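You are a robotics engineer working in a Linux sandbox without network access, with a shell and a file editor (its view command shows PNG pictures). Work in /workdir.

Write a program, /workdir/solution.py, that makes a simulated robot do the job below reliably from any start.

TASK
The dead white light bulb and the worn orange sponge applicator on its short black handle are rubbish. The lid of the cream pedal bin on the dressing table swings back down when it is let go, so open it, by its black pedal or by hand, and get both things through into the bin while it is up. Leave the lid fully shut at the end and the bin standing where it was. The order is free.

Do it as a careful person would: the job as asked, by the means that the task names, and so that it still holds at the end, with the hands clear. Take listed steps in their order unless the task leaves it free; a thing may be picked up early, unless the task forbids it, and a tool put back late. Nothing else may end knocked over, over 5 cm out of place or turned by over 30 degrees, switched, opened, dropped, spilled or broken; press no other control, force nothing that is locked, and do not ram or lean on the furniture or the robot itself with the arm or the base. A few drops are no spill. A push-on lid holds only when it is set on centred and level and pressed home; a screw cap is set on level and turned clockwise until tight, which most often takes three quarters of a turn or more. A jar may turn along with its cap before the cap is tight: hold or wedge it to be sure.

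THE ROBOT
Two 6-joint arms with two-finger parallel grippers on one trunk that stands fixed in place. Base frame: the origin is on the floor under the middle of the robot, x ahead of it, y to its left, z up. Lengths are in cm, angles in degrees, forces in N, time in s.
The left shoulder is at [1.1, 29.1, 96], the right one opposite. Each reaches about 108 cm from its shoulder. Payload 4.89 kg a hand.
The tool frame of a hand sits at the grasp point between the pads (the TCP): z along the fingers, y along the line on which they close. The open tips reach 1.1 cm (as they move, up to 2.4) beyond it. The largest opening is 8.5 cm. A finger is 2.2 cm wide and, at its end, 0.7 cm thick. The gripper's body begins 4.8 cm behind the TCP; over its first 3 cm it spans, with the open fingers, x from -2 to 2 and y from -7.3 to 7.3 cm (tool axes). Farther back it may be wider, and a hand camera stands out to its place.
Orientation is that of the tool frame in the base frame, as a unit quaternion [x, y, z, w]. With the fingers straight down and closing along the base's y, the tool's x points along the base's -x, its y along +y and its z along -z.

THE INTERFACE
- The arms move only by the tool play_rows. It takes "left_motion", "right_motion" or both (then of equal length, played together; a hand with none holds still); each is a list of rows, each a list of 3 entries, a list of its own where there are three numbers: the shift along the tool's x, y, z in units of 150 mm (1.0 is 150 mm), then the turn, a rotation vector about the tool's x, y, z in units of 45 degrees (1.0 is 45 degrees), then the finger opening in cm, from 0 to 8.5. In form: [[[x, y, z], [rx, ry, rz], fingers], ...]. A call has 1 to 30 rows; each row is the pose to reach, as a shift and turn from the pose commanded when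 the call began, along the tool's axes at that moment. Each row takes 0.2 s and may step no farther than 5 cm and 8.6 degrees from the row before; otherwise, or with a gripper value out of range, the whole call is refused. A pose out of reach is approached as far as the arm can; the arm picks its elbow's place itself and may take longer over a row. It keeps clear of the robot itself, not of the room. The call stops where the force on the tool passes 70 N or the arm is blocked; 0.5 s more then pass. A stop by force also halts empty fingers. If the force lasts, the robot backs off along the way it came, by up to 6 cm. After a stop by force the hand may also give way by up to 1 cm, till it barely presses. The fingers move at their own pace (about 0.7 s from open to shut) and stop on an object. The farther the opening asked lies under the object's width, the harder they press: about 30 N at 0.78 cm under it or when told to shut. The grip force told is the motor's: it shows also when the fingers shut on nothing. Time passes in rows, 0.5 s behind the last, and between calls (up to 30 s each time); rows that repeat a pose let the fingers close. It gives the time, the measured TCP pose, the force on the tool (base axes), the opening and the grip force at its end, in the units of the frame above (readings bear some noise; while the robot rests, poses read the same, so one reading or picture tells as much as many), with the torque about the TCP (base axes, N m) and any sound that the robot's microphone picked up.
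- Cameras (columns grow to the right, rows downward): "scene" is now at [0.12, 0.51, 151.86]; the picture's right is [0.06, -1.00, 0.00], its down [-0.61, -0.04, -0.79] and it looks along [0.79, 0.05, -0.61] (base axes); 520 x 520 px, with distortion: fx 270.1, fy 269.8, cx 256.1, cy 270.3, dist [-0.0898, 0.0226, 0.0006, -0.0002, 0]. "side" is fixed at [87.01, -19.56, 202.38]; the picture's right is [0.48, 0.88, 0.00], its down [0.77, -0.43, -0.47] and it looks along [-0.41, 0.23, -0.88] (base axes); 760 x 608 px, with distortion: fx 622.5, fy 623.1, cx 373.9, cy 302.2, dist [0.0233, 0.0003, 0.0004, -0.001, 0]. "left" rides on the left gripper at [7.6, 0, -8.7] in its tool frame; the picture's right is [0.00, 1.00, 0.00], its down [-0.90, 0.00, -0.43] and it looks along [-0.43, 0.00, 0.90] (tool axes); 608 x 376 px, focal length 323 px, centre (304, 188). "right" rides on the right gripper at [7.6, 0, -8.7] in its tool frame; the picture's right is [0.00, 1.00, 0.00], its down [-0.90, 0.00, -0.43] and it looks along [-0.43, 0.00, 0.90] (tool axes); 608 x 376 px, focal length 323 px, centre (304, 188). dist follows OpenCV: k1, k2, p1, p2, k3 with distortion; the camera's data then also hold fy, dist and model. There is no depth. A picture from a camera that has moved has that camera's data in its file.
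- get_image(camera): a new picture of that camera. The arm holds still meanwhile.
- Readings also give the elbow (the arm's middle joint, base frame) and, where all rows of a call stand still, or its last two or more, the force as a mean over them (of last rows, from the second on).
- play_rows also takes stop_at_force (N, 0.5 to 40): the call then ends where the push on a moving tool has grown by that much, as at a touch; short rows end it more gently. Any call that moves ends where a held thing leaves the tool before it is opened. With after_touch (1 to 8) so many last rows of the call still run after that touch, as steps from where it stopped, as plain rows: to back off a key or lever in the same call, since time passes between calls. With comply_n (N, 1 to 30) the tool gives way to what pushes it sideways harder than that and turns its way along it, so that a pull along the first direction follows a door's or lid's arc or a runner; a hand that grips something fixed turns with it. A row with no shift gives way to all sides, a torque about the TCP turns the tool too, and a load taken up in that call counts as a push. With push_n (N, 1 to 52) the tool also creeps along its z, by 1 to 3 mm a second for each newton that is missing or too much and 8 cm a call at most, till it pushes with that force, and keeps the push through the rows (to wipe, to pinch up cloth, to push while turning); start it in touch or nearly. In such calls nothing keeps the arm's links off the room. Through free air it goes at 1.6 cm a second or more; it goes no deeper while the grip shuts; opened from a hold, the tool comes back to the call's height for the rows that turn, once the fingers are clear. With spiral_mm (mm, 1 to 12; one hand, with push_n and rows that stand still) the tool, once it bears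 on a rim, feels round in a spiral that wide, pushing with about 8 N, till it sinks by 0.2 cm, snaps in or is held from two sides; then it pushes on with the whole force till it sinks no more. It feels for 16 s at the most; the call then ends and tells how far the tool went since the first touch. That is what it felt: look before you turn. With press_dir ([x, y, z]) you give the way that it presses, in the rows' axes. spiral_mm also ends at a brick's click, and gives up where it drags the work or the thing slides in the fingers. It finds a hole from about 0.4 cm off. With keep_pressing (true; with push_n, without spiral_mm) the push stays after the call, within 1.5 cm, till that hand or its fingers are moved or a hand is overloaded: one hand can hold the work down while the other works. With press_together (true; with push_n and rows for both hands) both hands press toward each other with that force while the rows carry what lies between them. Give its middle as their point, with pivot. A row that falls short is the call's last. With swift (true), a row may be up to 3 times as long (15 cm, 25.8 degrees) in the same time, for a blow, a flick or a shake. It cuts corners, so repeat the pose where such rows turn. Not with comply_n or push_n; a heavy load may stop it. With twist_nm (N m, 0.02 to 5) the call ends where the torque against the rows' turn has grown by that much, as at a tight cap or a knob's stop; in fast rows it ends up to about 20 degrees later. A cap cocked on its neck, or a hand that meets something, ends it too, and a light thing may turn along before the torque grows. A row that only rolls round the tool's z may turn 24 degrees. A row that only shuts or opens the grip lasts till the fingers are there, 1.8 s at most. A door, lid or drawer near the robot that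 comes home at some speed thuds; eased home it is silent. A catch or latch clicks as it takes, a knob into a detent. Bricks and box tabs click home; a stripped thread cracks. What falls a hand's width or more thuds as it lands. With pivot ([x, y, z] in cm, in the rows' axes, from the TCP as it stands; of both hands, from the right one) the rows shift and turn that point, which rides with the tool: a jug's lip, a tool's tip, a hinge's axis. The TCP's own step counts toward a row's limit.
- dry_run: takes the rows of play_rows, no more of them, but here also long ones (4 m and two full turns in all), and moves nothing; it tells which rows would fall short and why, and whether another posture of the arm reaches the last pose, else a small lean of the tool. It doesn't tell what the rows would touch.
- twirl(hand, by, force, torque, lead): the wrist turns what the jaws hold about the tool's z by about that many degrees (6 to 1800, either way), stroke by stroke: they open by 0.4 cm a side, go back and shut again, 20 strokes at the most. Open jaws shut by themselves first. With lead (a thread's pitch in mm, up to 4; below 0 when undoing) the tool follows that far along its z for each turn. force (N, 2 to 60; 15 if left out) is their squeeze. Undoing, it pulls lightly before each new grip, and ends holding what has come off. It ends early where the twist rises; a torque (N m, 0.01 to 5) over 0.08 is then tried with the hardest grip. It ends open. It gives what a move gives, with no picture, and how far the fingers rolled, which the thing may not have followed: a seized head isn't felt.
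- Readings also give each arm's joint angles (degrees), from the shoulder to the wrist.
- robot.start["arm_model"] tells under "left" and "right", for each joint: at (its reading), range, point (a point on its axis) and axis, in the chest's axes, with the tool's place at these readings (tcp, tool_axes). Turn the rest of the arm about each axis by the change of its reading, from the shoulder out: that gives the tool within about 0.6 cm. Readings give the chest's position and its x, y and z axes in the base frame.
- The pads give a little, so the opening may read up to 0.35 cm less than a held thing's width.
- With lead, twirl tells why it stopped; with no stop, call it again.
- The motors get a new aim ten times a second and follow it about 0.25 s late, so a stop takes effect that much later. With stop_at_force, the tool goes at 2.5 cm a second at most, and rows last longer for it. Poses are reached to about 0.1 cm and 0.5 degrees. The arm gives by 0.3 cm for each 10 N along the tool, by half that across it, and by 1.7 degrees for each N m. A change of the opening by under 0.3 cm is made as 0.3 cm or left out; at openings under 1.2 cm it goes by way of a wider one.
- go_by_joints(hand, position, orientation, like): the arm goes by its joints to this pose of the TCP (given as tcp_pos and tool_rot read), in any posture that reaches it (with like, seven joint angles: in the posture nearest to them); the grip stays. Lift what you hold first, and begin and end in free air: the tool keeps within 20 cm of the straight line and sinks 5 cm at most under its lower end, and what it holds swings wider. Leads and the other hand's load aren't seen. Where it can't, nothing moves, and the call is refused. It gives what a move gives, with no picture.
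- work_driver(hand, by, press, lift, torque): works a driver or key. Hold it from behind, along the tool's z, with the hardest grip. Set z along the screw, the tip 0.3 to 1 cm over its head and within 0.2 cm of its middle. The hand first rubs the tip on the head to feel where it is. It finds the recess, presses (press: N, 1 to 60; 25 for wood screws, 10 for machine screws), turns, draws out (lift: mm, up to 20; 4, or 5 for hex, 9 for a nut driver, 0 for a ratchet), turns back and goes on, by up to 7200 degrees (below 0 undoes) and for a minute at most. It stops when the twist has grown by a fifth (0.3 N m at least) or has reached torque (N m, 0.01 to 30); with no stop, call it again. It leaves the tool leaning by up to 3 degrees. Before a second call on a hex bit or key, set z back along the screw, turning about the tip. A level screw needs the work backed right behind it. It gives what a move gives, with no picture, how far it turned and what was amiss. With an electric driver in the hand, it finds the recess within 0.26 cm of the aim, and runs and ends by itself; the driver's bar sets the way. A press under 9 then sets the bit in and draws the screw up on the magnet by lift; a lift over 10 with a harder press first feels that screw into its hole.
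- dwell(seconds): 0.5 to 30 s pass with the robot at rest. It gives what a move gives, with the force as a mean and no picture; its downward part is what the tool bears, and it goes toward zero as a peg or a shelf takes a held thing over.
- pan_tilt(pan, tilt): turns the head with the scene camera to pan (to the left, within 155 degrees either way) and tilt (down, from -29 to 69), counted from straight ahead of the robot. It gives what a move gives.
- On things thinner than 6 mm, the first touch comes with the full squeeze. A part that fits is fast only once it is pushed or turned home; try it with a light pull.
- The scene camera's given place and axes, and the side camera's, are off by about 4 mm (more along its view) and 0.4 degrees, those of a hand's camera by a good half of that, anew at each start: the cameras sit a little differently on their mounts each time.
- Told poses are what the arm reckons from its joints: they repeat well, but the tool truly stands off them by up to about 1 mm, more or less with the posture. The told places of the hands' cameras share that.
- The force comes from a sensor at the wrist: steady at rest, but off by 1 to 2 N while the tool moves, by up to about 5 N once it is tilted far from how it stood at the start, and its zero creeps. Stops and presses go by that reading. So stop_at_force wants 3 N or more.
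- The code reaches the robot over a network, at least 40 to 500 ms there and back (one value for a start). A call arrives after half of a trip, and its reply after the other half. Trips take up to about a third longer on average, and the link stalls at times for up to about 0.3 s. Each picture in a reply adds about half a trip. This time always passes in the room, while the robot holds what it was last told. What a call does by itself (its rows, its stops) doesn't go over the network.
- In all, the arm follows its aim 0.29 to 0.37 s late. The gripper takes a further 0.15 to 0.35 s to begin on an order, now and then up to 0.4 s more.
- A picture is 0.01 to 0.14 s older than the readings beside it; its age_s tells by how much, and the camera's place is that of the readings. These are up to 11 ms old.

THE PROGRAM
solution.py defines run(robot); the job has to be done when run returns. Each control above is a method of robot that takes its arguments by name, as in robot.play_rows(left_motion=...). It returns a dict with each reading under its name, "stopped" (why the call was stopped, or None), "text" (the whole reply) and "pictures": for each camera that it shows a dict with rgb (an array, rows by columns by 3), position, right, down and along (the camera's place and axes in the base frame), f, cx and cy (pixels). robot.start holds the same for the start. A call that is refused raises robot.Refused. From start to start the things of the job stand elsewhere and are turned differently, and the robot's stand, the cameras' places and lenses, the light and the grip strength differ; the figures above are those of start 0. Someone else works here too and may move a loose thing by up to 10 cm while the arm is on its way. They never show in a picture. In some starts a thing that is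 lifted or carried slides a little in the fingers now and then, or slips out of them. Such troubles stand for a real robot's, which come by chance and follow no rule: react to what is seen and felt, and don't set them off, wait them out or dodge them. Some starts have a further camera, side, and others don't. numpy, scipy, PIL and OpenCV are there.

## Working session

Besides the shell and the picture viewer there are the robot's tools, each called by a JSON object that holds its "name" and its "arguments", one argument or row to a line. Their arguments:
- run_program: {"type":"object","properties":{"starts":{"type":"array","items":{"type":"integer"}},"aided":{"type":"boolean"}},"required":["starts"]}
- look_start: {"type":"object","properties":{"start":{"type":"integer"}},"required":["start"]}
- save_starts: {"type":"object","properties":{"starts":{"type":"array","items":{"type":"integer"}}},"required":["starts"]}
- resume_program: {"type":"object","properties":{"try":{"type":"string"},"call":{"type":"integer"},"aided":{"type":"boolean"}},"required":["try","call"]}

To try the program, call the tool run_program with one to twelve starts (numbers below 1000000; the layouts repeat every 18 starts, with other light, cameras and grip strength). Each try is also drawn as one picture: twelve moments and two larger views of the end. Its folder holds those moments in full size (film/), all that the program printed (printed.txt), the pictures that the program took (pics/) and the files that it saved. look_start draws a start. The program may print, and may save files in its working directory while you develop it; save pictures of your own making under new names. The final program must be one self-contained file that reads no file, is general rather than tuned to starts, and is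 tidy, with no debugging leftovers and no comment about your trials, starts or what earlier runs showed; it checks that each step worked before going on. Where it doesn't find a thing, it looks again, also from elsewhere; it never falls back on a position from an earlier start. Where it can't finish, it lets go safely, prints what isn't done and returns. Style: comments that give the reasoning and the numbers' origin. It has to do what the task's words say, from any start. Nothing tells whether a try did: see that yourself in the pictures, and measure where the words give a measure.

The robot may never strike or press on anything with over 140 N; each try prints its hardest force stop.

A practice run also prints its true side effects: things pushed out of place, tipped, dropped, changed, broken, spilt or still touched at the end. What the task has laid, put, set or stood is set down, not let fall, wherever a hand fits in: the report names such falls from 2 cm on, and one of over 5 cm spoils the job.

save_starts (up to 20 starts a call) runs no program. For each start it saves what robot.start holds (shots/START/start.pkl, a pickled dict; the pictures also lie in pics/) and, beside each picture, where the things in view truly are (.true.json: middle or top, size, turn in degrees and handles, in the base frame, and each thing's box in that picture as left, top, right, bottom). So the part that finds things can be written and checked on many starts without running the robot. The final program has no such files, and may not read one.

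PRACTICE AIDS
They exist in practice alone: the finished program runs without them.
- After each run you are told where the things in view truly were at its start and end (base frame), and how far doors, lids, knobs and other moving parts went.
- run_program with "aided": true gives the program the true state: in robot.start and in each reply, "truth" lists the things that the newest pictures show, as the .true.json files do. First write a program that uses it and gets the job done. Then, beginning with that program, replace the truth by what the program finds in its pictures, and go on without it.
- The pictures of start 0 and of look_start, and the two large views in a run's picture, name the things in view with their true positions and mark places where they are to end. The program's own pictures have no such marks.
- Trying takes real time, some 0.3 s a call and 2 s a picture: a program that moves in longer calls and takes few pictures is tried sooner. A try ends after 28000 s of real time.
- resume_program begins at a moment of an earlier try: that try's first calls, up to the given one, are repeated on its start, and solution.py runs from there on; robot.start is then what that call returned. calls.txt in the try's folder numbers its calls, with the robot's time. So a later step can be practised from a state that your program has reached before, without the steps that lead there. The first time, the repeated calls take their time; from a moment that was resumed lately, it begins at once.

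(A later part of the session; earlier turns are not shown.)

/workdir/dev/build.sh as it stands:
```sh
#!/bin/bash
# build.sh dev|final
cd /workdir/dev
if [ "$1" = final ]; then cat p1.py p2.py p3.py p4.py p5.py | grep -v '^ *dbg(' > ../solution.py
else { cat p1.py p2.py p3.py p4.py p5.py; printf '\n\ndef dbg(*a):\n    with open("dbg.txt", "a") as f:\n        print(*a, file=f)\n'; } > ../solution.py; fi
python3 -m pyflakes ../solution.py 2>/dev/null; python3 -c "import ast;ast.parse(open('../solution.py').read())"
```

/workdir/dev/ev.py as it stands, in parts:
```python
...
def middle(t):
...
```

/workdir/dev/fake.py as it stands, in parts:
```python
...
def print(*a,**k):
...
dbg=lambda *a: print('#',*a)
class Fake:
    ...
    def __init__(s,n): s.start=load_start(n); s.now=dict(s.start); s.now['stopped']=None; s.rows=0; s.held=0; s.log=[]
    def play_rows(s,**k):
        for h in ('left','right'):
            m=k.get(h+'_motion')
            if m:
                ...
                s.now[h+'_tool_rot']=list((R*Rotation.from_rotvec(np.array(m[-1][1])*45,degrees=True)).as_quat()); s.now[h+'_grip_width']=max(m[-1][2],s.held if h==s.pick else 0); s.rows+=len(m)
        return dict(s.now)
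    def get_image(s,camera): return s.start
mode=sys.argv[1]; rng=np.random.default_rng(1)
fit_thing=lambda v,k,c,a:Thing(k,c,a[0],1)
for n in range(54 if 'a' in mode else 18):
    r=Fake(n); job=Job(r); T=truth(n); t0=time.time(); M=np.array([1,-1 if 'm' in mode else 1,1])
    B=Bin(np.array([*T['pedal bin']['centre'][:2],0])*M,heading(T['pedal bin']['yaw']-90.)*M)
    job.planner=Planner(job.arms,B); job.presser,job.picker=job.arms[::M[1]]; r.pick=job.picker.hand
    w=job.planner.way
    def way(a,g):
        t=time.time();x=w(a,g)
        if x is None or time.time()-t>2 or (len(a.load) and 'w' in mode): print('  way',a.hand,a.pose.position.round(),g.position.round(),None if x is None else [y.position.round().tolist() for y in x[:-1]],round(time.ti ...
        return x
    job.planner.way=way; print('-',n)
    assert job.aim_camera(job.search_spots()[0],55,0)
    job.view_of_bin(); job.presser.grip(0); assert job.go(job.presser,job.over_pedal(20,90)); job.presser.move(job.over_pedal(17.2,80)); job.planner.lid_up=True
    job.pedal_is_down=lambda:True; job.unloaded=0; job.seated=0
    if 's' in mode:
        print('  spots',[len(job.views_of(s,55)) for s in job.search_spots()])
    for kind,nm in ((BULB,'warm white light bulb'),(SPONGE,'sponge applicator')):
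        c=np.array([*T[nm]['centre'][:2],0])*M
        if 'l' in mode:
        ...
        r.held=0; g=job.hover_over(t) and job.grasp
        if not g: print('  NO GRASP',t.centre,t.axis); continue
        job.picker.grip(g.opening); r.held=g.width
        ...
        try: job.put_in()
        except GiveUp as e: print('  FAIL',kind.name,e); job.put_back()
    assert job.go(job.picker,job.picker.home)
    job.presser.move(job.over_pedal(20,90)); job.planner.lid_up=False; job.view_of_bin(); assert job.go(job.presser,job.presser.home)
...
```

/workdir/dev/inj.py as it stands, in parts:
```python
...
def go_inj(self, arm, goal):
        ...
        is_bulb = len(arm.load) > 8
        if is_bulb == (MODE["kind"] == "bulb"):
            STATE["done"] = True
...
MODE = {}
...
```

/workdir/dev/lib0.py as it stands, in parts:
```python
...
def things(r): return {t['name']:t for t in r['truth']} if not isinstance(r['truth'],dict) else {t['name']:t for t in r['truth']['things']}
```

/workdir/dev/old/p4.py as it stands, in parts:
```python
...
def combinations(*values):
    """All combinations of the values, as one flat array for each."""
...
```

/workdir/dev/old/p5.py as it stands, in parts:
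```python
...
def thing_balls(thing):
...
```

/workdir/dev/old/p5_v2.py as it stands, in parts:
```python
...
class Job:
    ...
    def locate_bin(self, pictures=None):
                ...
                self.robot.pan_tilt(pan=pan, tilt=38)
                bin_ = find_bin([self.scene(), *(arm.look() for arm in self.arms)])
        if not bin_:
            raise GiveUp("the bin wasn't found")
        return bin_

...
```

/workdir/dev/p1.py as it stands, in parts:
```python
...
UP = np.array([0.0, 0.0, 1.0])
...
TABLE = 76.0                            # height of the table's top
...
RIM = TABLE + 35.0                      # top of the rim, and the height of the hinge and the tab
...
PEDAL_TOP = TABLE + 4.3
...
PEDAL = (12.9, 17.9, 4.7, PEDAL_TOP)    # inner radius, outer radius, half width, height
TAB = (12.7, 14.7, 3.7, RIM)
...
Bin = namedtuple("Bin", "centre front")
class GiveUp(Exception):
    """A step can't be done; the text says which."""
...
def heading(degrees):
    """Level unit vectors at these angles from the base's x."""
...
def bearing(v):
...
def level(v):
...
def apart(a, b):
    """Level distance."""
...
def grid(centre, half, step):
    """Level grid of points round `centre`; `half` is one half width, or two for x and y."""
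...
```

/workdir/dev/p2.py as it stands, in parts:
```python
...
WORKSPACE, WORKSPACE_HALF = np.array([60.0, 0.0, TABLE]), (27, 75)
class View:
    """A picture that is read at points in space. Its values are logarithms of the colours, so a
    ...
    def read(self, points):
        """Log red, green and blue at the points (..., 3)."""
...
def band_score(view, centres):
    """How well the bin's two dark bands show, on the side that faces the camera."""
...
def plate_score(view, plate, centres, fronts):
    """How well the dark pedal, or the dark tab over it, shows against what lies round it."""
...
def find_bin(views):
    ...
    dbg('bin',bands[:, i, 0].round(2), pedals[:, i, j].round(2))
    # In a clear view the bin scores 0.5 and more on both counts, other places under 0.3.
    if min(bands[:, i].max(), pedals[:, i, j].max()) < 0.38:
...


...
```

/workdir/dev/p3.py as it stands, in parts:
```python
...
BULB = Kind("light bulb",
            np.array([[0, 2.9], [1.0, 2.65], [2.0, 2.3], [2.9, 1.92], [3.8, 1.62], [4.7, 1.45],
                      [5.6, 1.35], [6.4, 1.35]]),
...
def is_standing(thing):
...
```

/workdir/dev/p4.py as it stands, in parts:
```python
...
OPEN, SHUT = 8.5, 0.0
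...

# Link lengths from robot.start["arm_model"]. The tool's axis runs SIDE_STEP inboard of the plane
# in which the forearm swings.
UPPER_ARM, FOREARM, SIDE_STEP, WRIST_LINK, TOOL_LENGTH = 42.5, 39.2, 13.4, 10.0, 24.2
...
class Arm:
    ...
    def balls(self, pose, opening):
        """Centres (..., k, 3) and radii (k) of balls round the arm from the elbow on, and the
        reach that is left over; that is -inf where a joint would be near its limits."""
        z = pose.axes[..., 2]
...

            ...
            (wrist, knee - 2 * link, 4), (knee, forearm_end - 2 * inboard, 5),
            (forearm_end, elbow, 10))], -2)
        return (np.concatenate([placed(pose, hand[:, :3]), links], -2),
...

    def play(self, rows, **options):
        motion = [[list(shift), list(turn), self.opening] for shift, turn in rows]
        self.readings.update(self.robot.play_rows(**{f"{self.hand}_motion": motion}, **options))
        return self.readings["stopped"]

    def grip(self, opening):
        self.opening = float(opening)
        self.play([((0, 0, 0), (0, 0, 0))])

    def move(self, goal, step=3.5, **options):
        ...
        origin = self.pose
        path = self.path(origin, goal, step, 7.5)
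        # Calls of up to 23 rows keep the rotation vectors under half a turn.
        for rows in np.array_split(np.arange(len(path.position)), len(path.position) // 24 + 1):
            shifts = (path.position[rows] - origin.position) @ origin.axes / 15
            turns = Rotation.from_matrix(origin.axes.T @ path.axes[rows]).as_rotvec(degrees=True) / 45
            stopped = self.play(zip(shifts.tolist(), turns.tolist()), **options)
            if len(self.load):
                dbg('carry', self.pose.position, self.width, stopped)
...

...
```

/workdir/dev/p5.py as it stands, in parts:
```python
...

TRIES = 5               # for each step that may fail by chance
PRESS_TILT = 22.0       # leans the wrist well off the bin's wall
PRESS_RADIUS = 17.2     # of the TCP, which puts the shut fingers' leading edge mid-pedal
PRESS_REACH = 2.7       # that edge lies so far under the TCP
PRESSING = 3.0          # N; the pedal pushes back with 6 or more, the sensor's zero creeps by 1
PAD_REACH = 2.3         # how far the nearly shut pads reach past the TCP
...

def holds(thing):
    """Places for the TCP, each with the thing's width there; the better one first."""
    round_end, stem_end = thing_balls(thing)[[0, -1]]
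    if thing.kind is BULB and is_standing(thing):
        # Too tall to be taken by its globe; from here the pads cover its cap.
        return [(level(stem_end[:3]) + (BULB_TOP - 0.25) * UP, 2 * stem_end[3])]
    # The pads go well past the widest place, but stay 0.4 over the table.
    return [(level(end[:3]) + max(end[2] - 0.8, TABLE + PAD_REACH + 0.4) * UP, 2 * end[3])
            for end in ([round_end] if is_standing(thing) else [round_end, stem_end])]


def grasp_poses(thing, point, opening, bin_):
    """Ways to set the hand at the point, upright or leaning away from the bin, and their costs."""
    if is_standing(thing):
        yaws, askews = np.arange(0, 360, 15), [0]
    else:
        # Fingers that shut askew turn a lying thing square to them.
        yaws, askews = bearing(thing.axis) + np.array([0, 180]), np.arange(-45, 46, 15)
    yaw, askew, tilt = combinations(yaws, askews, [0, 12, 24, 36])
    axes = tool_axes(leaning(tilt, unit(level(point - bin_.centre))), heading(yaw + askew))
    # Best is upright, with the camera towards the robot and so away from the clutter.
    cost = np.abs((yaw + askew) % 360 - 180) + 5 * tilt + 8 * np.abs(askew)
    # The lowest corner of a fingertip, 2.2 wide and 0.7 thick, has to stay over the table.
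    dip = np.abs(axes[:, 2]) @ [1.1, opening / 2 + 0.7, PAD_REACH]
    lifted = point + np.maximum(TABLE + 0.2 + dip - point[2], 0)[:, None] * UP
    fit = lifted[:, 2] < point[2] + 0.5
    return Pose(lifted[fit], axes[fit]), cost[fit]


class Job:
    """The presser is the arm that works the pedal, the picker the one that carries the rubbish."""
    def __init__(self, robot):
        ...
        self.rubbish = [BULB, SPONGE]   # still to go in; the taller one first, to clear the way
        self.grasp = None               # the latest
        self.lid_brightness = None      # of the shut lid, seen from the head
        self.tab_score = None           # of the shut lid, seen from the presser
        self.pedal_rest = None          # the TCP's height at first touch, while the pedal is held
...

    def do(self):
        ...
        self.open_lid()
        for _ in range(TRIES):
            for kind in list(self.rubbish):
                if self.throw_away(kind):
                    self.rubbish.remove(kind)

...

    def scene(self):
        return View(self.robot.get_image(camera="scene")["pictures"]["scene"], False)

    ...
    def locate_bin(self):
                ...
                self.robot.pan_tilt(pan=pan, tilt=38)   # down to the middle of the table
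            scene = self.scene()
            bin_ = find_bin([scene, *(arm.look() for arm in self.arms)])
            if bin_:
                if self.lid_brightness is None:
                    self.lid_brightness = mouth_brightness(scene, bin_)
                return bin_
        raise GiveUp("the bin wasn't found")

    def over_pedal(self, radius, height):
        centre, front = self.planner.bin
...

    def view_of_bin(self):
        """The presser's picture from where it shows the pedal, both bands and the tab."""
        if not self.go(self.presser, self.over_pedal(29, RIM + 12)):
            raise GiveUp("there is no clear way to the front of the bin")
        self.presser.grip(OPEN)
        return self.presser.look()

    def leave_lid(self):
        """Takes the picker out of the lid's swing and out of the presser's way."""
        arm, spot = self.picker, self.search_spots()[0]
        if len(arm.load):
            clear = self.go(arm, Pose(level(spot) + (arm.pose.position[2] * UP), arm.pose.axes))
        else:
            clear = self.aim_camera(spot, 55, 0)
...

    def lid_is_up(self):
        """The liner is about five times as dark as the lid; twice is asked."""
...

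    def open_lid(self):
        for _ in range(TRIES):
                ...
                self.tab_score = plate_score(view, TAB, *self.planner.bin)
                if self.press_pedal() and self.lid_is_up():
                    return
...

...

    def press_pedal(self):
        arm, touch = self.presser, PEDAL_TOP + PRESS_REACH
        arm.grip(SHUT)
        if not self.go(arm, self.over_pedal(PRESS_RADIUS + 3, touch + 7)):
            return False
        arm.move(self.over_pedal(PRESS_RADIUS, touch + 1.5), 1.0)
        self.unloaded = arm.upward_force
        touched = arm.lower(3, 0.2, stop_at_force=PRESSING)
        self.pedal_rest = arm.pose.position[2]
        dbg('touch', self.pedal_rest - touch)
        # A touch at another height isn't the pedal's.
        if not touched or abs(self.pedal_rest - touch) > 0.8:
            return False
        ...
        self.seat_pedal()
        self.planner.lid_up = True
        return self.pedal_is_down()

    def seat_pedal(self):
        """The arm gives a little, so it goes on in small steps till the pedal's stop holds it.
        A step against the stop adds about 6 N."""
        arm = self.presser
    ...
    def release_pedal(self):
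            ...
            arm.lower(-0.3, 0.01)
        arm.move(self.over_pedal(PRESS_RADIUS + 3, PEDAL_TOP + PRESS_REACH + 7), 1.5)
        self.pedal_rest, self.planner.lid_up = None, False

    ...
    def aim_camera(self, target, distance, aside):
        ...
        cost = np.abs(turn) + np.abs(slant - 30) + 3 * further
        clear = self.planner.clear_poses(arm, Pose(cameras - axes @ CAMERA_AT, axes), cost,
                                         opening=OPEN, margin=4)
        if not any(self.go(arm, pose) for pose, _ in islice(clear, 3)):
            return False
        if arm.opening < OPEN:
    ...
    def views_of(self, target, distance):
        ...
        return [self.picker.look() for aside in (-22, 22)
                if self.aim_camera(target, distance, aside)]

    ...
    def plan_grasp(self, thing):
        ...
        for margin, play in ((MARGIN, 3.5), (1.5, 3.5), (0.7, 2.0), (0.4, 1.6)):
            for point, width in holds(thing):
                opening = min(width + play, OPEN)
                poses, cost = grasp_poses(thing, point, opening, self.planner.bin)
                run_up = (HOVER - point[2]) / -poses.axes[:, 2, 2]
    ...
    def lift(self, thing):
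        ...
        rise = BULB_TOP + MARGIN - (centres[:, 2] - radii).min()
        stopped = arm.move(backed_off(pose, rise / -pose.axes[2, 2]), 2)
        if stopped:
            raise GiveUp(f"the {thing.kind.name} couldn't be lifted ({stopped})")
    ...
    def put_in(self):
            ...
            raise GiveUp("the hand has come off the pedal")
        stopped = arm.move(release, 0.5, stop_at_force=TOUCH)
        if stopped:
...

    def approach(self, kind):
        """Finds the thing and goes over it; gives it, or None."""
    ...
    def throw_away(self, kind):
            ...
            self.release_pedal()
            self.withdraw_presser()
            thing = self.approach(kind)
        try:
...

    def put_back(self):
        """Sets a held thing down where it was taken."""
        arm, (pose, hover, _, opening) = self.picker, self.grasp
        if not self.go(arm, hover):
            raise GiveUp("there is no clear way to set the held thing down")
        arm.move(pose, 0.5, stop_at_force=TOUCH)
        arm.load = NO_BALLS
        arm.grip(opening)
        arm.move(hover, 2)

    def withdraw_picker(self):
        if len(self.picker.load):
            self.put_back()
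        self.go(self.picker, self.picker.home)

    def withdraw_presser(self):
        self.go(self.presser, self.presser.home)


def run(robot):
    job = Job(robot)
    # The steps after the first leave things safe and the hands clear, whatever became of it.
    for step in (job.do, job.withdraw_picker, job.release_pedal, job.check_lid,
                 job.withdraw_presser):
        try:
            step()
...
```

```bash
cd /workdir/dev; python3 - <<'E'
s=open('p5.py').read()
a=s.index('def holds(thing)'); b=s.index('    yaw, askew, tilt = combinations(yaws')
s=s[:a]+'''def holds(thing):
    """Where a thing can be taken, the best first: the TCP's place, the width between the pads and
    the angle from the thing's axis to the tool's x."""
    round_end, stem_end = thing_balls(thing)[[0, -1]]

    def low(point):
        # The pads go well past the widest place, but stay 0.4 over the table.
        return level(point[:3]) + max(point[2] - 0.8, TABLE + PAD_REACH + 0.4) * UP

    if thing.kind is BULB and is_standing(thing):
        # Too tall to be taken by its globe; from here the pads cover its cap.
        yield level(stem_end[:3]) + (BULB_TOP - 0.25) * UP, 2 * stem_end[3], 0
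        return
    yield low(round_end), 2 * round_end[3], 0
    if not is_standing(thing):
        yield low(stem_end), 2 * stem_end[3], 0
        length = thing.kind.balls[-1].sum() + round_end[3]
        if length < OPEN - 1.5:
            yield low(thing.centre + (length / 2 - round_end[3]) * thing.axis), length, 90


def grasp_poses(thing, point, angle, opening, bin_):
    """Ways to set the hand at the point, upright or leaning away from the bin, and their costs."""
    if is_standing(thing):
        yaws, askews = np.arange(0, 360, 15), [0]
    else:
        yaws = bearing(thing.axis) + angle + np.array([0, 180])
        # Fingers that shut askew across a thing turn it square to them.
        askews = [0] if angle else np.arange(-45, 46, 15)
'''+s[b:]
s=s.replace("for point, width in holds(thing):","for point, width, angle in holds(thing):").replace("grasp_poses(thing, point, opening, self.planner.bin)","grasp_poses(thing, point, angle, opening, self.planner.bin)")
open('p5.py','w').write(s)
s=open('p4.py').read()
s=s.replace('''            (forearm_end, elbow, 10))], -2)''','''            (forearm_end, elbow, 10), (elbow, elbow + (SIDE_STEP + 3) * inboard, 4),
            (elbow + SIDE_STEP * inboard, self.base + SIDE_STEP * inboard, 8))], -2)''')
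s=s.replace("round the arm from the elbow on, and the\n        reach that is left over;","round the arm, and the reach that is left\n        over;")
s=s.replace('''# Link lengths from robot.start["arm_model"]. The tool's axis runs SIDE_STEP inboard of the plane
# in which the forearm swings.''','''# Link lengths from robot.start["arm_model"]. The upper arm and the tool's axis run SIDE_STEP
# inboard of the plane in which the forearm swings.''')
open('p4.py','w').write(s)
E
export OMP_NUM_THREADS=1; (python3 cov.py > /tmp/c.txt 2>&1; python3 fake.py s > /tmp/a.txt 2>&1 & python3 fake.py l > /tmp/b.txt 2>&1; wait); cat /tmp/c.txt; cat /tmp/a.txt | tr '\n' ' '; echo; cat /tmp/b.txt | tr '\n' ' '
```

```text
light bulb 0 [(15.7, 0.75), (17, 1.0), (18.5, 1.0), (20, 1.0), (22, 1.0), (25, 1.0)]
light bulb 1 [(15.7, 1.0), (17, 1.0), (18.5, 1.0), (20, 1.0), (22, 1.0), (25, 1.0)]
sponge applicator 0 [(15.7, 0.88), (17, 1.0), (18.5, 1.0), (20, 1.0), (22, 1.0), (25, 1.0)]
sponge applicator 1 [(15.7, 1.0), (17, 1.0), (18.5, 1.0), (20, 1.0), (22, 1.0), (25, 1.0)]
- 0   spots [2, 2, 2, 2, 2, 2]   way right [ 60. -28. 100.] [ 50.   7. 122.] [[52.0, -15.0, 125.0], [45.0, -9.0, 125.0], [50.0, 7.0, 125.0], [50.0, 7.0, 125.0]] 3.1 - 1   spots [2, 2, 2, 2, 2, 2] - 2   spots [2, 2, 2, 2, 2, 2] - 3   spots [2, 2, 2, 2, 2, 2] - 4   spots [2, 2, 2, 2, 2, 2] - 5   spots [2, 2, 2, 2, 2, 2] - 6   spots [2, 2, 2, 2, 2, 2] - 7   spots [2, 2, 2, 2, 2, 2] - 8   spots [2, 2, 2, 2, 2, 2] - 9   spots [2, 2, 2, 2, 2, 2]   way right [ 67. -30.  93.] [ 56.  11. 118.] [[49.0, -12.0, 125.0], [48.0, -3.0, 135.0], [50.0, 8.0, 135.0], [50.0, 12.0, 125.0]] 3.4 - 10   spots [2, 2, 2, 2, 2, 2] - 11   spots [2, 2, 2, 2, 2, 2] - 12   spots [2, 2, 2, 2, 2, 2] - 13   spots [2, 2, 2, 2, 2, 2] - 14   spots [2, 2, 2, 2, 2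, 2] - 15   spots [2, 2, 2, 2, 2, 2] - 16   spots [2, 2, 2, 2, 2, 2] - 17   spots [2, 2, 2, 2, 2, 2] 
- 0   way right [ 51. -29.  97.] [ 53.   7. 120.] [[52.0, -15.0, 125.0], [45.0, -9.0, 125.0], [41.0, -2.0, 125.0]] 2.8   way right [ 69. -21.  95.] [ 57.   7. 119.] [[52.0, -15.0, 95.0], [47.0, -0.0, 125.0], [52.0, 6.0, 125.0]] 2.7 - 1 - 2   NO GRASP [ 33.9858162 -38.4737382  77.78     ] [-0.47094919  0.86008449 -0.19611614] - 3 - 4 - 5 - 6 - 7 - 8 - 9 - 10 - 11 - 12 - 13 - 14 - 15 - 16 - 17 
```

```bash
cd /workdir/dev; python3 - <<'E'
s=open('p5.py').read()
s=s.replace('''        for _ in range(TRIES):
            for kind in list(self.rubbish):
''','''        # A thing may be moved, be missed or slip. Each further round looks from other sides.
        for turn in (0, 20, -20, 40, -40, 0):
            self.view_turn = turn
            for kind in list(self.rubbish):
''')
s=s.replace("TRIES = 5               # for each step that may fail by chance\n","")
s=s.replace("        for _ in range(TRIES):\n            expected","        for _ in range(4):\n            expected")
s=s.replace('''        self.grasp = None               # the latest
''','''        self.view_turn = 0              # of the directions from which things are looked for
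        self.grasp = None               # the latest
''')
s=s.replace("if self.aim_camera(target, distance, aside)]","if self.aim_camera(target, distance, self.view_turn + aside)]")
open('p5.py','w').write(s)
s=open('fake.py').read()
s=s.replace("for n in range(54 if 'a' in mode else 18):","import os; rng=np.random.default_rng(int(os.environ.get('SEED',1)))\nfor n in range(54 if 'a' in mode else 18):")
s=s.replace("    job.planner=Planner(job.arms,B);","""    if 'r' in mode:
        B=Bin(np.array([rng.uniform(55,75),rng.uniform(-5,23),0]),heading(rng.uniform(86,190)))
        for nm in ('warm white light bulb','sponge applicator'):
            while True:
                c=np.array([rng.uniform(B.centre[0]-18,68),rng.uniform(-56,-5),0])
                if apart(c,B.centre)>21 and c[0]>41: break
            T[nm]['centre']=c
        job.view_turn=rng.choice([0,0,20,-20,40,-40])
    job.planner=Planner(job.arms,B);""")
s=s.replace("print('-',n)","info=(n,B.centre.round(),bearing(B.front).round())")
s=s.replace("time.time()-t>2 or","time.time()-t>6 or").replace("print('  way',","print('  way',info,").replace("print('  NO GRASP',","print('  NO GRASP',info,").replace("print('  FAIL',","print('  FAIL',info,")
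open('fake.py','w').write(s)
E
export OMP_NUM_THREADS=1; (SEED=5 python3 fake.py ra > /tmp/a.txt 2>&1 & SEED=6 python3 fake.py ra > /tmp/b.txt 2>&1; wait); cat /tmp/a.txt /tmp/b.txt | cut -c1-260
```

```text
  way (1, array([56., 23.,  0.]), np.float64(154.0)) left [ 37.  11. 146.] [ 30.  36. 123.] None 0.0
Traceback (most recent call last):
  File "/workdir/dev/fake.py", line 45, in <module>
    job.view_of_bin(); job.presser.grip(0); assert job.go(job.presser,job.over_pedal(20,90)); job.presser.move(job.over_pedal(17.2,80)); job.planner.lid_up=True
    ~~~~~~~~~~~~~~~^^
  File "<string>", line 741, in view_of_bin
GiveUp: there is no clear way to the front of the bin
  way (14, array([74.,  0.,  0.]), np.float64(-174.0)) left [54. -2. 90.] [ 46.  -3. 123.] None 0.0
Traceback (most recent call last):
  File "/workdir/dev/fake.py", line 67, in <module>
    job.presser.move(job.over_pedal(20,90)); job.planner.lid_up=False; job.view_of_bin(); assert job.go(job.presser,job.presser.home)
                                                                       ~~~~~~~~~~~~~~~^^
  File "<string>", line 741, in view_of_bin
GiveUp: there is no clear way to the front of the bin
```

```bash
cd /workdir/dev; cat > t4.py <<'E'
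exec(open('rp.py').read())
from util import load,truth
T_,F_=[],[]
for n in range(0,54):
    P=load(n)['pictures']; views=[View(P[c],c!='scene') for c in('scene','left','right')]
    c=np.array([*truth(n)['pedal bin']['centre'][:2],0])
    places=grid(level(WORKSPACE),WORKSPACE_HALF,0.5); bands0=sum(maximum_filter(band_score(v,places),3) for v in views)
    for far,out in((0,T_),(1,F_)):
        b=np.where((apart(places,c)>8)==far,bands0,-9); centre=places.reshape(-1,3)[b.argmax()]
        pl=grid(centre,1.0,0.25).reshape(-1,1,3); fr=heading(np.arange(0,360,2.0))[None]
        bands=np.array([band_score(v,pl) for v in views]); pedals=np.mean([[plate_score(v,p,pl,fr) for v in views] for p in(PEDAL,TAB)],0)
        i,j=np.unravel_index((bands+pedals).sum(0).argmax(),pedals.shape[1:]); out.append(min(bands[:,i].max(),pedals[:,i,j].max()))
print(np.sort(T_)[:6].round(2),np.sort(F_)[-8:].round(2))
E
OMP_NUM_THREADS=1 python3 t4.py
```

```text
[0.53 0.53 0.56 0.57 0.58 0.58] [0.26 0.27 0.28 0.28 0.28 0.28 0.28 0.3 ]
```

```bash
cd /workdir/dev; python3 - <<'E'
s=open('p5.py').read()
s=s.replace('''PRESS_TILT = 22.0       # leans the wrist well off the bin's wall
PRESS_RADIUS = 17.2     # of the TCP, which puts the shut fingers' leading edge mid-pedal
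PRESS_REACH = 2.7       # that edge lies so far under the TCP
''','''PRESS_RADIUS = 17.2     # the pedal's outer end, where it is lightest and the bin's wall farthest
PRESS_REACH = 2.7       # how far the lowest edge of the shut, leaning fingers lies under the TCP
''')
s=s.replace('''    def scene(self):''','''    def go_to_best(self, arm, poses, cost, **options):
        """Goes to where the run up to the cheapest clear pose begins; gives that pose, or None."""
        for pose, before in islice(self.planner.clear_poses(arm, poses, cost, **options), 3):
            if self.go(arm, before):
                return pose
        return None

    def scene(self):''')
a=s.index('    def over_pedal'); b=s.index('    def leave_lid')
s=s[:a]+'''    def view_of_bin(self):
        """The presser's picture from where it shows the pedal, both bands and the tab."""
        centre, front = self.planner.bin
        turn, radius = combinations(np.arange(-45, 46, 15), [29, 25])
        out = heading(bearing(front) + turn)
        poses = Pose(centre + radius[:, None] * out + (RIM + 12) * UP,
                     tool_axes(leaning(22, out), out))
        if not self.go_to_best(self.presser, poses, np.abs(turn) - radius, opening=OPEN):
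            raise GiveUp("there is no clear way to the front of the bin")
        self.presser.grip(OPEN)
        return self.presser.look()

'''+s[b:]
a=s.index('    def press_pedal'); b=s.index('        self.unloaded = arm.upward_force')
s=s[:a]+'''    def press_pedal(self):
        arm, (centre, front), touch = self.presser, self.planner.bin, PEDAL_TOP + PRESS_REACH
        # The wrist leans off the bin's wall, and also to one side where the arm would fold up.
        turn, tilt = combinations(np.arange(-60, 61, 20), [22, 30])
        poses = Pose(np.tile(centre + PRESS_RADIUS * front + (touch + 1.5) * UP, (len(turn), 1)),
                     tool_axes(leaning(tilt, heading(bearing(front) + turn)), front))
        arm.grip(SHUT)
        above = self.go_to_best(arm, poses, np.abs(turn) + tilt, run_up=6, margin=2)
        if not above:
            return False
        arm.move(above, 1.0)
'''+s[b:]
s=s.replace("        arm.move(self.over_pedal(PRESS_RADIUS + 3, PEDAL_TOP + PRESS_REACH + 7), 1.5)\n","        arm.move(backed_off(arm.pose, 7), 1.5)\n")
s=s.replace('''        clear = self.planner.clear_poses(arm, Pose(cameras - axes @ CAMERA_AT, axes), cost,
                                         opening=OPEN, margin=4)
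        if not any(self.go(arm, pose) for pose, _ in islice(clear, 3)):
''','''        poses = Pose(cameras - axes @ CAMERA_AT, axes)
        if not self.go_to_best(arm, poses, cost, opening=OPEN, margin=4):
''')
s=s.replace("            self.withdraw_presser()\n","            self.go(self.presser, self.presser.home)\n")
a=s.index('    def put_back'); b=s.index('        try:\n            step()')
s=s[:a]+'''    def put_back(self):
        """Sets a thing that is still held down where it was taken."""
        arm = self.picker
        if not len(arm.load):
            return
        pose, hover, _, opening = self.grasp
        if not self.go(arm, hover):
            raise GiveUp("there is no clear way to set the held thing down")
        arm.move(pose, 0.5, stop_at_force=TOUCH)
        arm.load = NO_BALLS
        arm.grip(opening)
        arm.move(hover, 2)

    def withdraw(self):
        """Both hands are in free air by now; they go back to where they began if they can."""
        for arm in (self.presser, self.picker):
            self.go(arm, arm.home)


def run(robot):
    job = Job(robot)
    # The steps after the first leave things safe and the hands clear, whatever became of it.
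    for step in (job.do, job.put_back, job.leave_lid, job.release_pedal, job.check_lid,
                 job.withdraw):
'''+s[b:]
open('p5.py','w').write(s)
s=open('p2.py').read()
s=s.replace("other places under 0.3.","other places 0.3 at most.").replace("< 0.38:","< 0.4:")
open('p2.py','w').write(s)
s=open('fake.py').read()
s=s.replace("    def play_rows(s,**k):\n","    def play_rows(s,**k):\n        s.now['stopped']=None\n")
s=s.replace("        return dict(s.now)\n","        if k.get('stop_at_force')==3: s.now['stopped']='touch'; s.now[[h for h in('left','right') if h!=s.pick][0]+'_tcp_pos'][2]=83\n        return dict(s.now)\n")
a=s.index("    assert job.aim_camera(job.search_spots()[0],55,0)"); b=s.index("    if 's' in mode")
s=s[:a]+"""    job.pedal_is_down=lambda:True
    try: job.leave_lid(); job.view_of_bin(); assert job.press_pedal()
    except Exception as e: print('  NO PRESS',info,repr(e)); continue
    if 'p' in mode: print(info,job.presser.pose.axes[:,2].round(2))
"""+s[b:]
a=s.index("    assert job.go(job.picker,job.picker.home)")
s=s[:a]+"""    try: job.leave_lid(); job.release_pedal(); job.view_of_bin(); job.withdraw()
    except Exception as e: print('  END',info,repr(e))
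print('done')
"""
open('fake.py','w').write(s)
E
export OMP_NUM_THREADS=1; (SEED=5 python3 fake.py ra > /tmp/a.txt 2>&1 & SEED=6 python3 fake.py ra > /tmp/b.txt 2>&1; wait); cat /tmp/a.txt /tmp/b.txt | cut -c1-260
```

```text
done
  way (37, array([55., -2.,  0.]), np.float64(95.0)) right [ 59. -54.  93.] [ 50.   1. 118.] None 6.5
  way (45, array([57., -0.,  0.]), np.float64(101.0)) right [ 66. -40. 100.] [ 43.   1. 122.] None 6.1
done
```

```bash
cd /workdir/dev; export OMP_NUM_THREADS=1; ( (SEED=7 python3 fake.py ral > /tmp/a.txt 2>&1) & (python3 fake.py p > /tmp/c.txt 2>&1; SEED=8 python3 fake.py ra > /tmp/b.txt 2>&1); wait); cat /tmp/a.txt /tmp/b.txt | cut -c1-260; sed 's/np.float64//; s/array//' /tmp/c.txt
```

```text
  NO GRASP (28, array([70.,  0.,  0.]), np.float64(-179.0)) [51.57846876 -7.56837267 78.9       ] [-0.37371839  0.90657213 -0.19611614]
done
done
(0, ([64.,  6.,  0.]), (101.0)) [ 0.07 -0.37 -0.93]
(1, ([66., 11.,  0.]), (108.0)) [ 0.12 -0.36 -0.93]
(2, ([58., 14.,  0.]), (130.0)) [ 0.24 -0.29 -0.93]
(3, ([60.,  9.,  0.]), (146.0)) [ 0.31 -0.21 -0.93]
(4, ([69.,  3.,  0.]), (126.0)) [ 0.22 -0.3  -0.93]
(5, ([63., 18.,  0.]), (170.0)) [ 0.37 -0.07 -0.93]
(6, ([73.,  4.,  0.]), (134.0)) [ 0.26 -0.27 -0.93]
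(7, ([64., -2.,  0.]), (170.0)) [ 0.37 -0.07 -0.93]
(8, ([68., 12.,  0.]), (128.0)) [ 0.23 -0.3  -0.93]
(9, ([62.,  8.,  0.]), (103.0)) [ 0.08 -0.37 -0.93]
(10, ([71., 20.,  0.]), (97.0)) [ 0.05 -0.37 -0.93]
(11, ([59., 20.,  0.]), (122.0)) [ 0.2  -0.32 -0.93]
(12, ([69., -2.,  0.]), (115.0)) [ 0.16 -0.34 -0.93]
(13, ([68., 11.,  0.]), (144.0)) [ 0.3  -0.22 -0.93]
(14, ([64., 12.,  0.]), (171.0)) [ 0.37 -0.06 -0.93]
(15, ([64.,  6.,  0.]), (168.0)) [ 0.37 -0.08 -0.93]
(16, ([62., 18.,  0.]), (103.0)) [ 0.08 -0.37 -0.93]
(17, ([63., 19.,  0.]), (173.0)) [ 0.37 -0.05 -0.93]
done
```

```bash
cd /workdir/dev; python3 - <<'E'
s=open('p5.py').read()
s=s.replace("        self.lid_brightness = None      # of the shut lid, seen from the head\n","")
s=s.replace('''            scene = self.scene()
            bin_ = find_bin([scene, *(arm.look() for arm in self.arms)])
            if bin_:
                if self.lid_brightness is None:
                    self.lid_brightness = mouth_brightness(scene, bin_)
                return bin_
''','''            bin_ = find_bin([self.scene(), *(arm.look() for arm in self.arms)])
            if bin_:
                return bin_
''')
a=s.index('    def lid_is_up'); b=s.index('    def open_lid')
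s=s[:a]+s[b:]
s=s.replace("if self.press_pedal() and self.lid_is_up():","if self.press_pedal():")
s=s.replace('''    def press_pedal(self):
''','''    def press_pedal(self):
        """Gives whether the pedal is felt to be down and the lid is seen to be up."""
''')
s=s.replace('''        self.unloaded = arm.upward_force
''','''        shut = mouth_brightness(self.scene(), self.planner.bin)
        self.unloaded = arm.upward_force
''')
s=s.replace('''        self.planner.lid_up = True
        return self.pedal_is_down()
''','''        self.planner.lid_up = True
        # The liner is about five times as dark as the lid; twice is asked.
        darker = shut - mouth_brightness(self.scene(), self.planner.bin)
        dbg('darker', darker)
        return self.pedal_is_down() and darker > np.log(2)
''')
s=s.replace('''        stopped = arm.move(backed_off(pose, rise / -pose.axes[2, 2]), 2)
''','''        top = backed_off(pose, rise / -pose.axes[2, 2])
        try:
            stopped = arm.move(top, 2)
        except Slipped:
            arm.move(top, 2)    # up and away from the fallen thing before any move to the side
            raise
''')
a=s.index('        stopped = arm.move(release, 0.5'); b=s.index('    def approach')
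s=s[:a]+'''        try:
            self.drop_at(release)
        finally:
            arm.move(entry, 2.5)    # the only way out is the way in

    def drop_at(self, release):
        arm = self.picker
        stopped = arm.move(release, 0.5, stop_at_force=TOUCH)
        if stopped:
            raise GiveUp(f"the way into the bin is blocked ({stopped})")
        arm.grip(min(arm.width + LET_GO, OPEN))
        dbg('open', self.readings['text'].splitlines()[-1])
        # Fingers that now shut on nothing show that the thing has gone down into the bin.
        arm.grip(SHUT)
        if arm.width > EMPTY:
            raise GiveUp("the thing stayed in the hand")
        arm.load = NO_BALLS

'''+s[b:]
open('p5.py','w').write(s)
s=open('fake.py').read()
s=s.replace("fit_thing=lambda","import itertools; _c=itertools.count(); mouth_brightness=lambda v,b:-next(_c)\nfit_thing=lambda")
open('fake.py','w').write(s)
E
./build.sh final; awk 'length>100 {print FILENAME": "FNR": "$0}' ../solution.py; wc -l ../solution.py; OMP_NUM_THREADS=1 python3 fake.py x
```

```text
../solution.py: 120:         # The centre is given from the picture's corner; OpenCV counts from the first pixel's middle.
../solution.py: 501:             turns = Rotation.from_matrix(origin.axes.T @ path.axes[rows]).as_rotvec(degrees=True) / 45
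../solution.py: 560:         spots = np.vstack([level(ends.position), self.bin.centre + heading(angle) * radius[:, None]])
../solution.py: 562:         # Beyond the move's ends stands clutter that isn't modelled, and under them may stand things.
../solution.py: 605:                 heapq.heappush(queue, (total + lengths[other, 1] + 10 * (other != 1), total, other, node))
1057 ../solution.py
done
```

```bash
cd /workdir/dev; python3 - <<'E'
s=open('p2.py').read()
s=s.replace("# The centre is given from the picture's corner; OpenCV counts from the first pixel's middle.","# cx and cy count from the picture's corner, OpenCV from the first pixel's middle.")
open('p2.py','w').write(s)
s=open('p4.py').read()
s=s.replace('''            shifts = (path.position[rows] - origin.position) @ origin.axes / 15
            turns = Rotation.from_matrix(origin.axes.T @ path.axes[rows]).as_rotvec(degrees=True) / 45
            stopped = self.play(zip(shifts.tolist(), turns.tolist()), **options)
''','''            shifts = (path.position[rows] - origin.position) @ origin.axes
            turns = Rotation.from_matrix(origin.axes.T @ path.axes[rows]).as_rotvec(degrees=True)
            stopped = self.play(shifts, turns, **options)
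''')
s=s.replace('''    def play(self, rows, **options):
        motion = [[list(shift), list(turn), self.opening] for shift, turn in rows]
''','''    def play(self, shifts, turns, **options):
        # Rows count in units of 15 cm and of 45 degrees.
        motion = [[(shift / 15).tolist(), (turn / 45).tolist(), self.opening]
                  for shift, turn in zip(shifts, turns)]
''')
s=s.replace("self.play([((0, 0, 0), (0, 0, 0))])","self.play(np.zeros((1, 3)), np.zeros((1, 3)))")
s=s.replace('''        spots = np.vstack([level(ends.position), self.bin.centre + heading(angle) * radius[:, None]])
''','''        round_bin = self.bin.centre + heading(angle) * radius[:, None]
        spots = np.vstack([level(ends.position), round_bin])
''')
s=s.replace("# Beyond the move's ends stands clutter that isn't modelled, and under them may stand things.","# Clutter isn't modelled, so the way goes no farther ahead and no lower than its ends.")
s=s.replace('''                heapq.heappush(queue, (total + lengths[other, 1] + 10 * (other != 1), total, other, node))
''','''                least_left = lengths[other, 1] + 10 * (other != 1)
                heapq.heappush(queue, (total + least_left, total, other, node))
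''')
s=s.replace('''        path = self.path(origin, goal, step, 7.5)
''','''        path = self.path(origin, goal, step, 7.5)       # under the limit of 8.6 degrees a row
''')
open('p4.py','w').write(s)
E
cat >> inj.py <<'E'
PLAN = {63.7: dict(kind="sponge", legs=1), 60.1: dict(kind="blocked"), 69.4: dict(kind="mouth"), 67.7: dict(kind="sponge", legs=2)}
_rp, _drop = Job.release_poses, Job.drop_at
def rp(self):
    return iter(()) if MODE["kind"] == "blocked" else _rp(self)
def drop(self, release):
    if MODE["kind"] == "mouth" and len(self.rubbish) == 1:
        self.picker.move(release, 0.5); self.picker.load = NO_BALLS
        self.picker.grip(6); self.picker.grip(SHUT); raise Slipped("x")
    return _drop(self, release)
Job.release_poses, Job.drop_at = rp, drop
E
sed -i 's/if is_bulb == (MODE\["kind"\] == "bulb"):/if MODE["kind"] in ("bulb", "sponge") and is_bulb == (MODE["kind"] == "bulb"):/' inj.py; ./build.sh dev; cat inj.py >> ../solution.py
```

```text
(no output)
```

{"name": "run_program", "arguments": {
  "starts": [14,3,4,8],
  "aided": true
}}

```text
start 14: the program ran to its end; ended at 211 s after 99 calls; force stops 0; side effects: none; picture: runs/013_start14/film.png
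truly, at the start (base frame, cm): pedal bin lid middle [63.6, 12.1, 112.3], turned to -0.0 degrees (shut 0.0, open 94.0); sponge applicator middle [59.6, -39.3, 79.1], turned 157.0 degrees; pedal bin middle [63.7, 12.1, 93.2], turned -99.0 degrees; warm white light bulb middle [47.4, -13.4, 81.2], turned 23.0 degrees
truly, at the end (base frame, cm): pedal bin lid middle [63.6, 12.1, 112.3], turned to -0.0 degrees (shut 0.0, open 94.0); sponge applicator middle [67.9, 6.1, 80.0], turned 28.0 degrees; pedal bin middle [63.7, 12.1, 93.2], turned -99.0 degrees; warm white light bulb middle [60.6, 17.5, 80.8], turned 15.0 degrees
truly, parts that move: pedal bin lid turns from 0 (shut) to 94 (open) degrees: -0 at the start, -0 to 68.2 on the way, -0 at the end; pedal turns from 0 (shut) to 6 (open) degrees: -0 at the start, -0 to 6.5 on the way, -0 at the end; palette lid turns from 0 (shut) to 135 (open) degrees: -0 at the start, -0 to -0 on the way, -0 at the end; mirror light knob turns from 0 (shut) to 120 (open) degrees: 0 at the start, 0 to 0 on the way, 0 at the end; mirror head turns from 0 (shut) to 180 (open) degrees: -0 at the start, -0 to -0 on the way, -0 at the end; silver hair clip arm turns from 0 (shut) to 24 (open) degrees: -0 at the start, -0 to -0 on the way, -0 at the end; gold hair clip arm turns from 0 (shut) to 24 (open) degrees: -0 at the start, -0 to -0 on the way, -0 at the end; black hair clip arm turns from 0 (shut) to 24 (open) degrees: -0 at the start, -0 to -0 on the way, -0 at the end
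The light bulb is in the bin.
drop at [ 55.  -4. 118.] bin [63.5 12.   0. ]
heard: thud
The sponge applicator slipped out of the fingers.
The sponge applicator is in the bin.
The lid is shut and the bin stands where it was.

start 3: the program ran to its end; ended at 93 s after 50 calls; force stops 0; side effects: none; picture: runs/013_start3/film.png
truly, at the start (base frame, cm): pedal bin lid middle [60.0, 8.9, 112.3], turned to -0.0 degrees (shut 0.0, open 94.0); sponge applicator middle [47.9, -39.1, 79.1], turned -48.0 degrees; pedal bin middle [60.1, 8.9, 93.2], turned -124.0 degrees; warm white light bulb middle [60.5, -42.0, 81.2], turned 108.0 degrees
truly, at the end (base frame, cm): pedal bin lid middle [60.0, 8.9, 112.3], turned to -0.0 degrees (shut 0.0, open 94.0); sponge applicator middle [47.9, -39.1, 79.1], turned -48.0 degrees; pedal bin middle [60.1, 8.9, 93.2], turned -124.0 degrees; warm white light bulb middle [60.5, -42.2, 81.3], turned 108.0 degrees
truly, parts that move: pedal bin lid turns from 0 (shut) to 94 (open) degrees: -0 at the start, -0 to 68.2 on the way, -0 at the end; pedal turns from 0 (shut) to 6 (open) degrees: -0 at the start, -0 to 6.5 on the way, -0 at the end; palette lid turns from 0 (shut) to 135 (open) degrees: -0 at the start, -0 to -0 on the way, -0 at the end
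Trouble: there is no clear way into the bin.
The lid is shut and the bin stands where it was.
Not done: the light bulb isn't known to be in the bin.
Not done: the sponge applicator isn't known to be in the bin.

start 4: the program ran to its end; ended at 591 s after 299 calls; force stops 0; side effects: none; picture: runs/013_start4/film.png
truly, at the start (base frame, cm): pedal bin lid middle [69.3, 3.1, 112.3], turned to -0.0 degrees (shut 0.0, open 94.0); sponge applicator middle [56.3, -27.1, 79.1], turned 177.0 degrees; pedal bin middle [69.4, 3.0, 93.2], turned -144.0 degrees; warm white light bulb middle [57.4, -36.4, 81.2], turned -89.0 degrees
truly, at the end (base frame, cm): pedal bin lid middle [69.3, 3.1, 112.3], turned to -0.0 degrees (shut 0.0, open 94.0); sponge applicator middle [70.1, 11.3, 80.0], turned 36.0 degrees; pedal bin middle [69.4, 3.0, 93.2], turned -144.0 degrees; warm white light bulb middle [69.8, -3.0, 80.8], turned 56.0 degrees
truly, parts that move: pedal bin lid turns from 0 (shut) to 94 (open) degrees: -0 at the start, -0 to 68.2 on the way, -0 at the end; pedal turns from 0 (shut) to 6 (open) degrees: -0 at the start, -0 to 6.5 on the way, -0 at the end; silver hair clip arm turns from 0 (shut) to 24 (open) degrees: -0 at the start, -0 to -0 on the way, -0 at the end; mirror light knob turns from 0 (shut) to 120 (open) degrees: 0 at the start, 0 to 0 on the way, 0 at the end; gold hair clip arm turns from 0 (shut) to 24 (open) degrees: -0 at the start, -0 to -0 on the way, -0 at the end; palette lid turns from 0 (shut) to 135 (open) degrees: -0 at the start, -0 to -0 on the way, -0 at the end; mirror head turns from 0 (shut) to 180 (open) degrees: -0 at the start, -0 to -0 on the way, -0 at the end; face powder compact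 lid turns from 0 (shut) to 130 (open) degrees: -0 at the start, -0 to -0 on the way, -0 at the end
The sponge applicator is in the bin.
The light bulb slipped out of the fingers.
The lid is shut and the bin stands where it was.
Not done: the light bulb isn't known to be in the bin.

start 8: the program ran to its end; ended at 208 s after 103 calls; force stops 0; side effects: none; picture: runs/013_start8/film.png
truly, at the start (base frame, cm): pedal bin lid middle [67.6, 12.4, 112.3], turned to -0.0 degrees (shut 0.0, open 94.0); sponge applicator middle [60.6, -11.6, 79.1], turned -23.0 degrees; pedal bin middle [67.7, 12.3, 93.2], turned -142.0 degrees; warm white light bulb middle [59.8, -27.2, 81.2], turned 150.0 degrees
truly, at the end (base frame, cm): pedal bin lid middle [67.6, 12.4, 112.3], turned to -0.0 degrees (shut 0.0, open 94.0); sponge applicator middle [67.2, 4.6, 80.0], turned -107.0 degrees; pedal bin middle [67.7, 12.3, 93.2], turned -142.0 degrees; warm white light bulb middle [74.4, 11.2, 80.7], turned 60.0 degrees
truly, parts that move: pedal bin lid turns from 0 (shut) to 94 (open) degrees: -0 at the start, -0 to 68.2 on the way, -0 at the end; pedal turns from 0 (shut) to 6 (open) degrees: -0 at the start, -0 to 6.5 on the way, -0 at the end; palette lid turns from 0 (shut) to 135 (open) degrees: -0 at the start, -0 to -0 on the way, -0 at the end; mirror light knob turns from 0 (shut) to 120 (open) degrees: 0 at the start, 0 to 0 on the way, 0 at the end
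The light bulb is in the bin.
drop at [ 58.  -3. 118.] bin [67.5  12.25  0.  ]
heard: thud
The sponge applicator slipped out of the fingers.
The sponge applicator is in the bin.
The lid is shut and the bin stands where it was.
```

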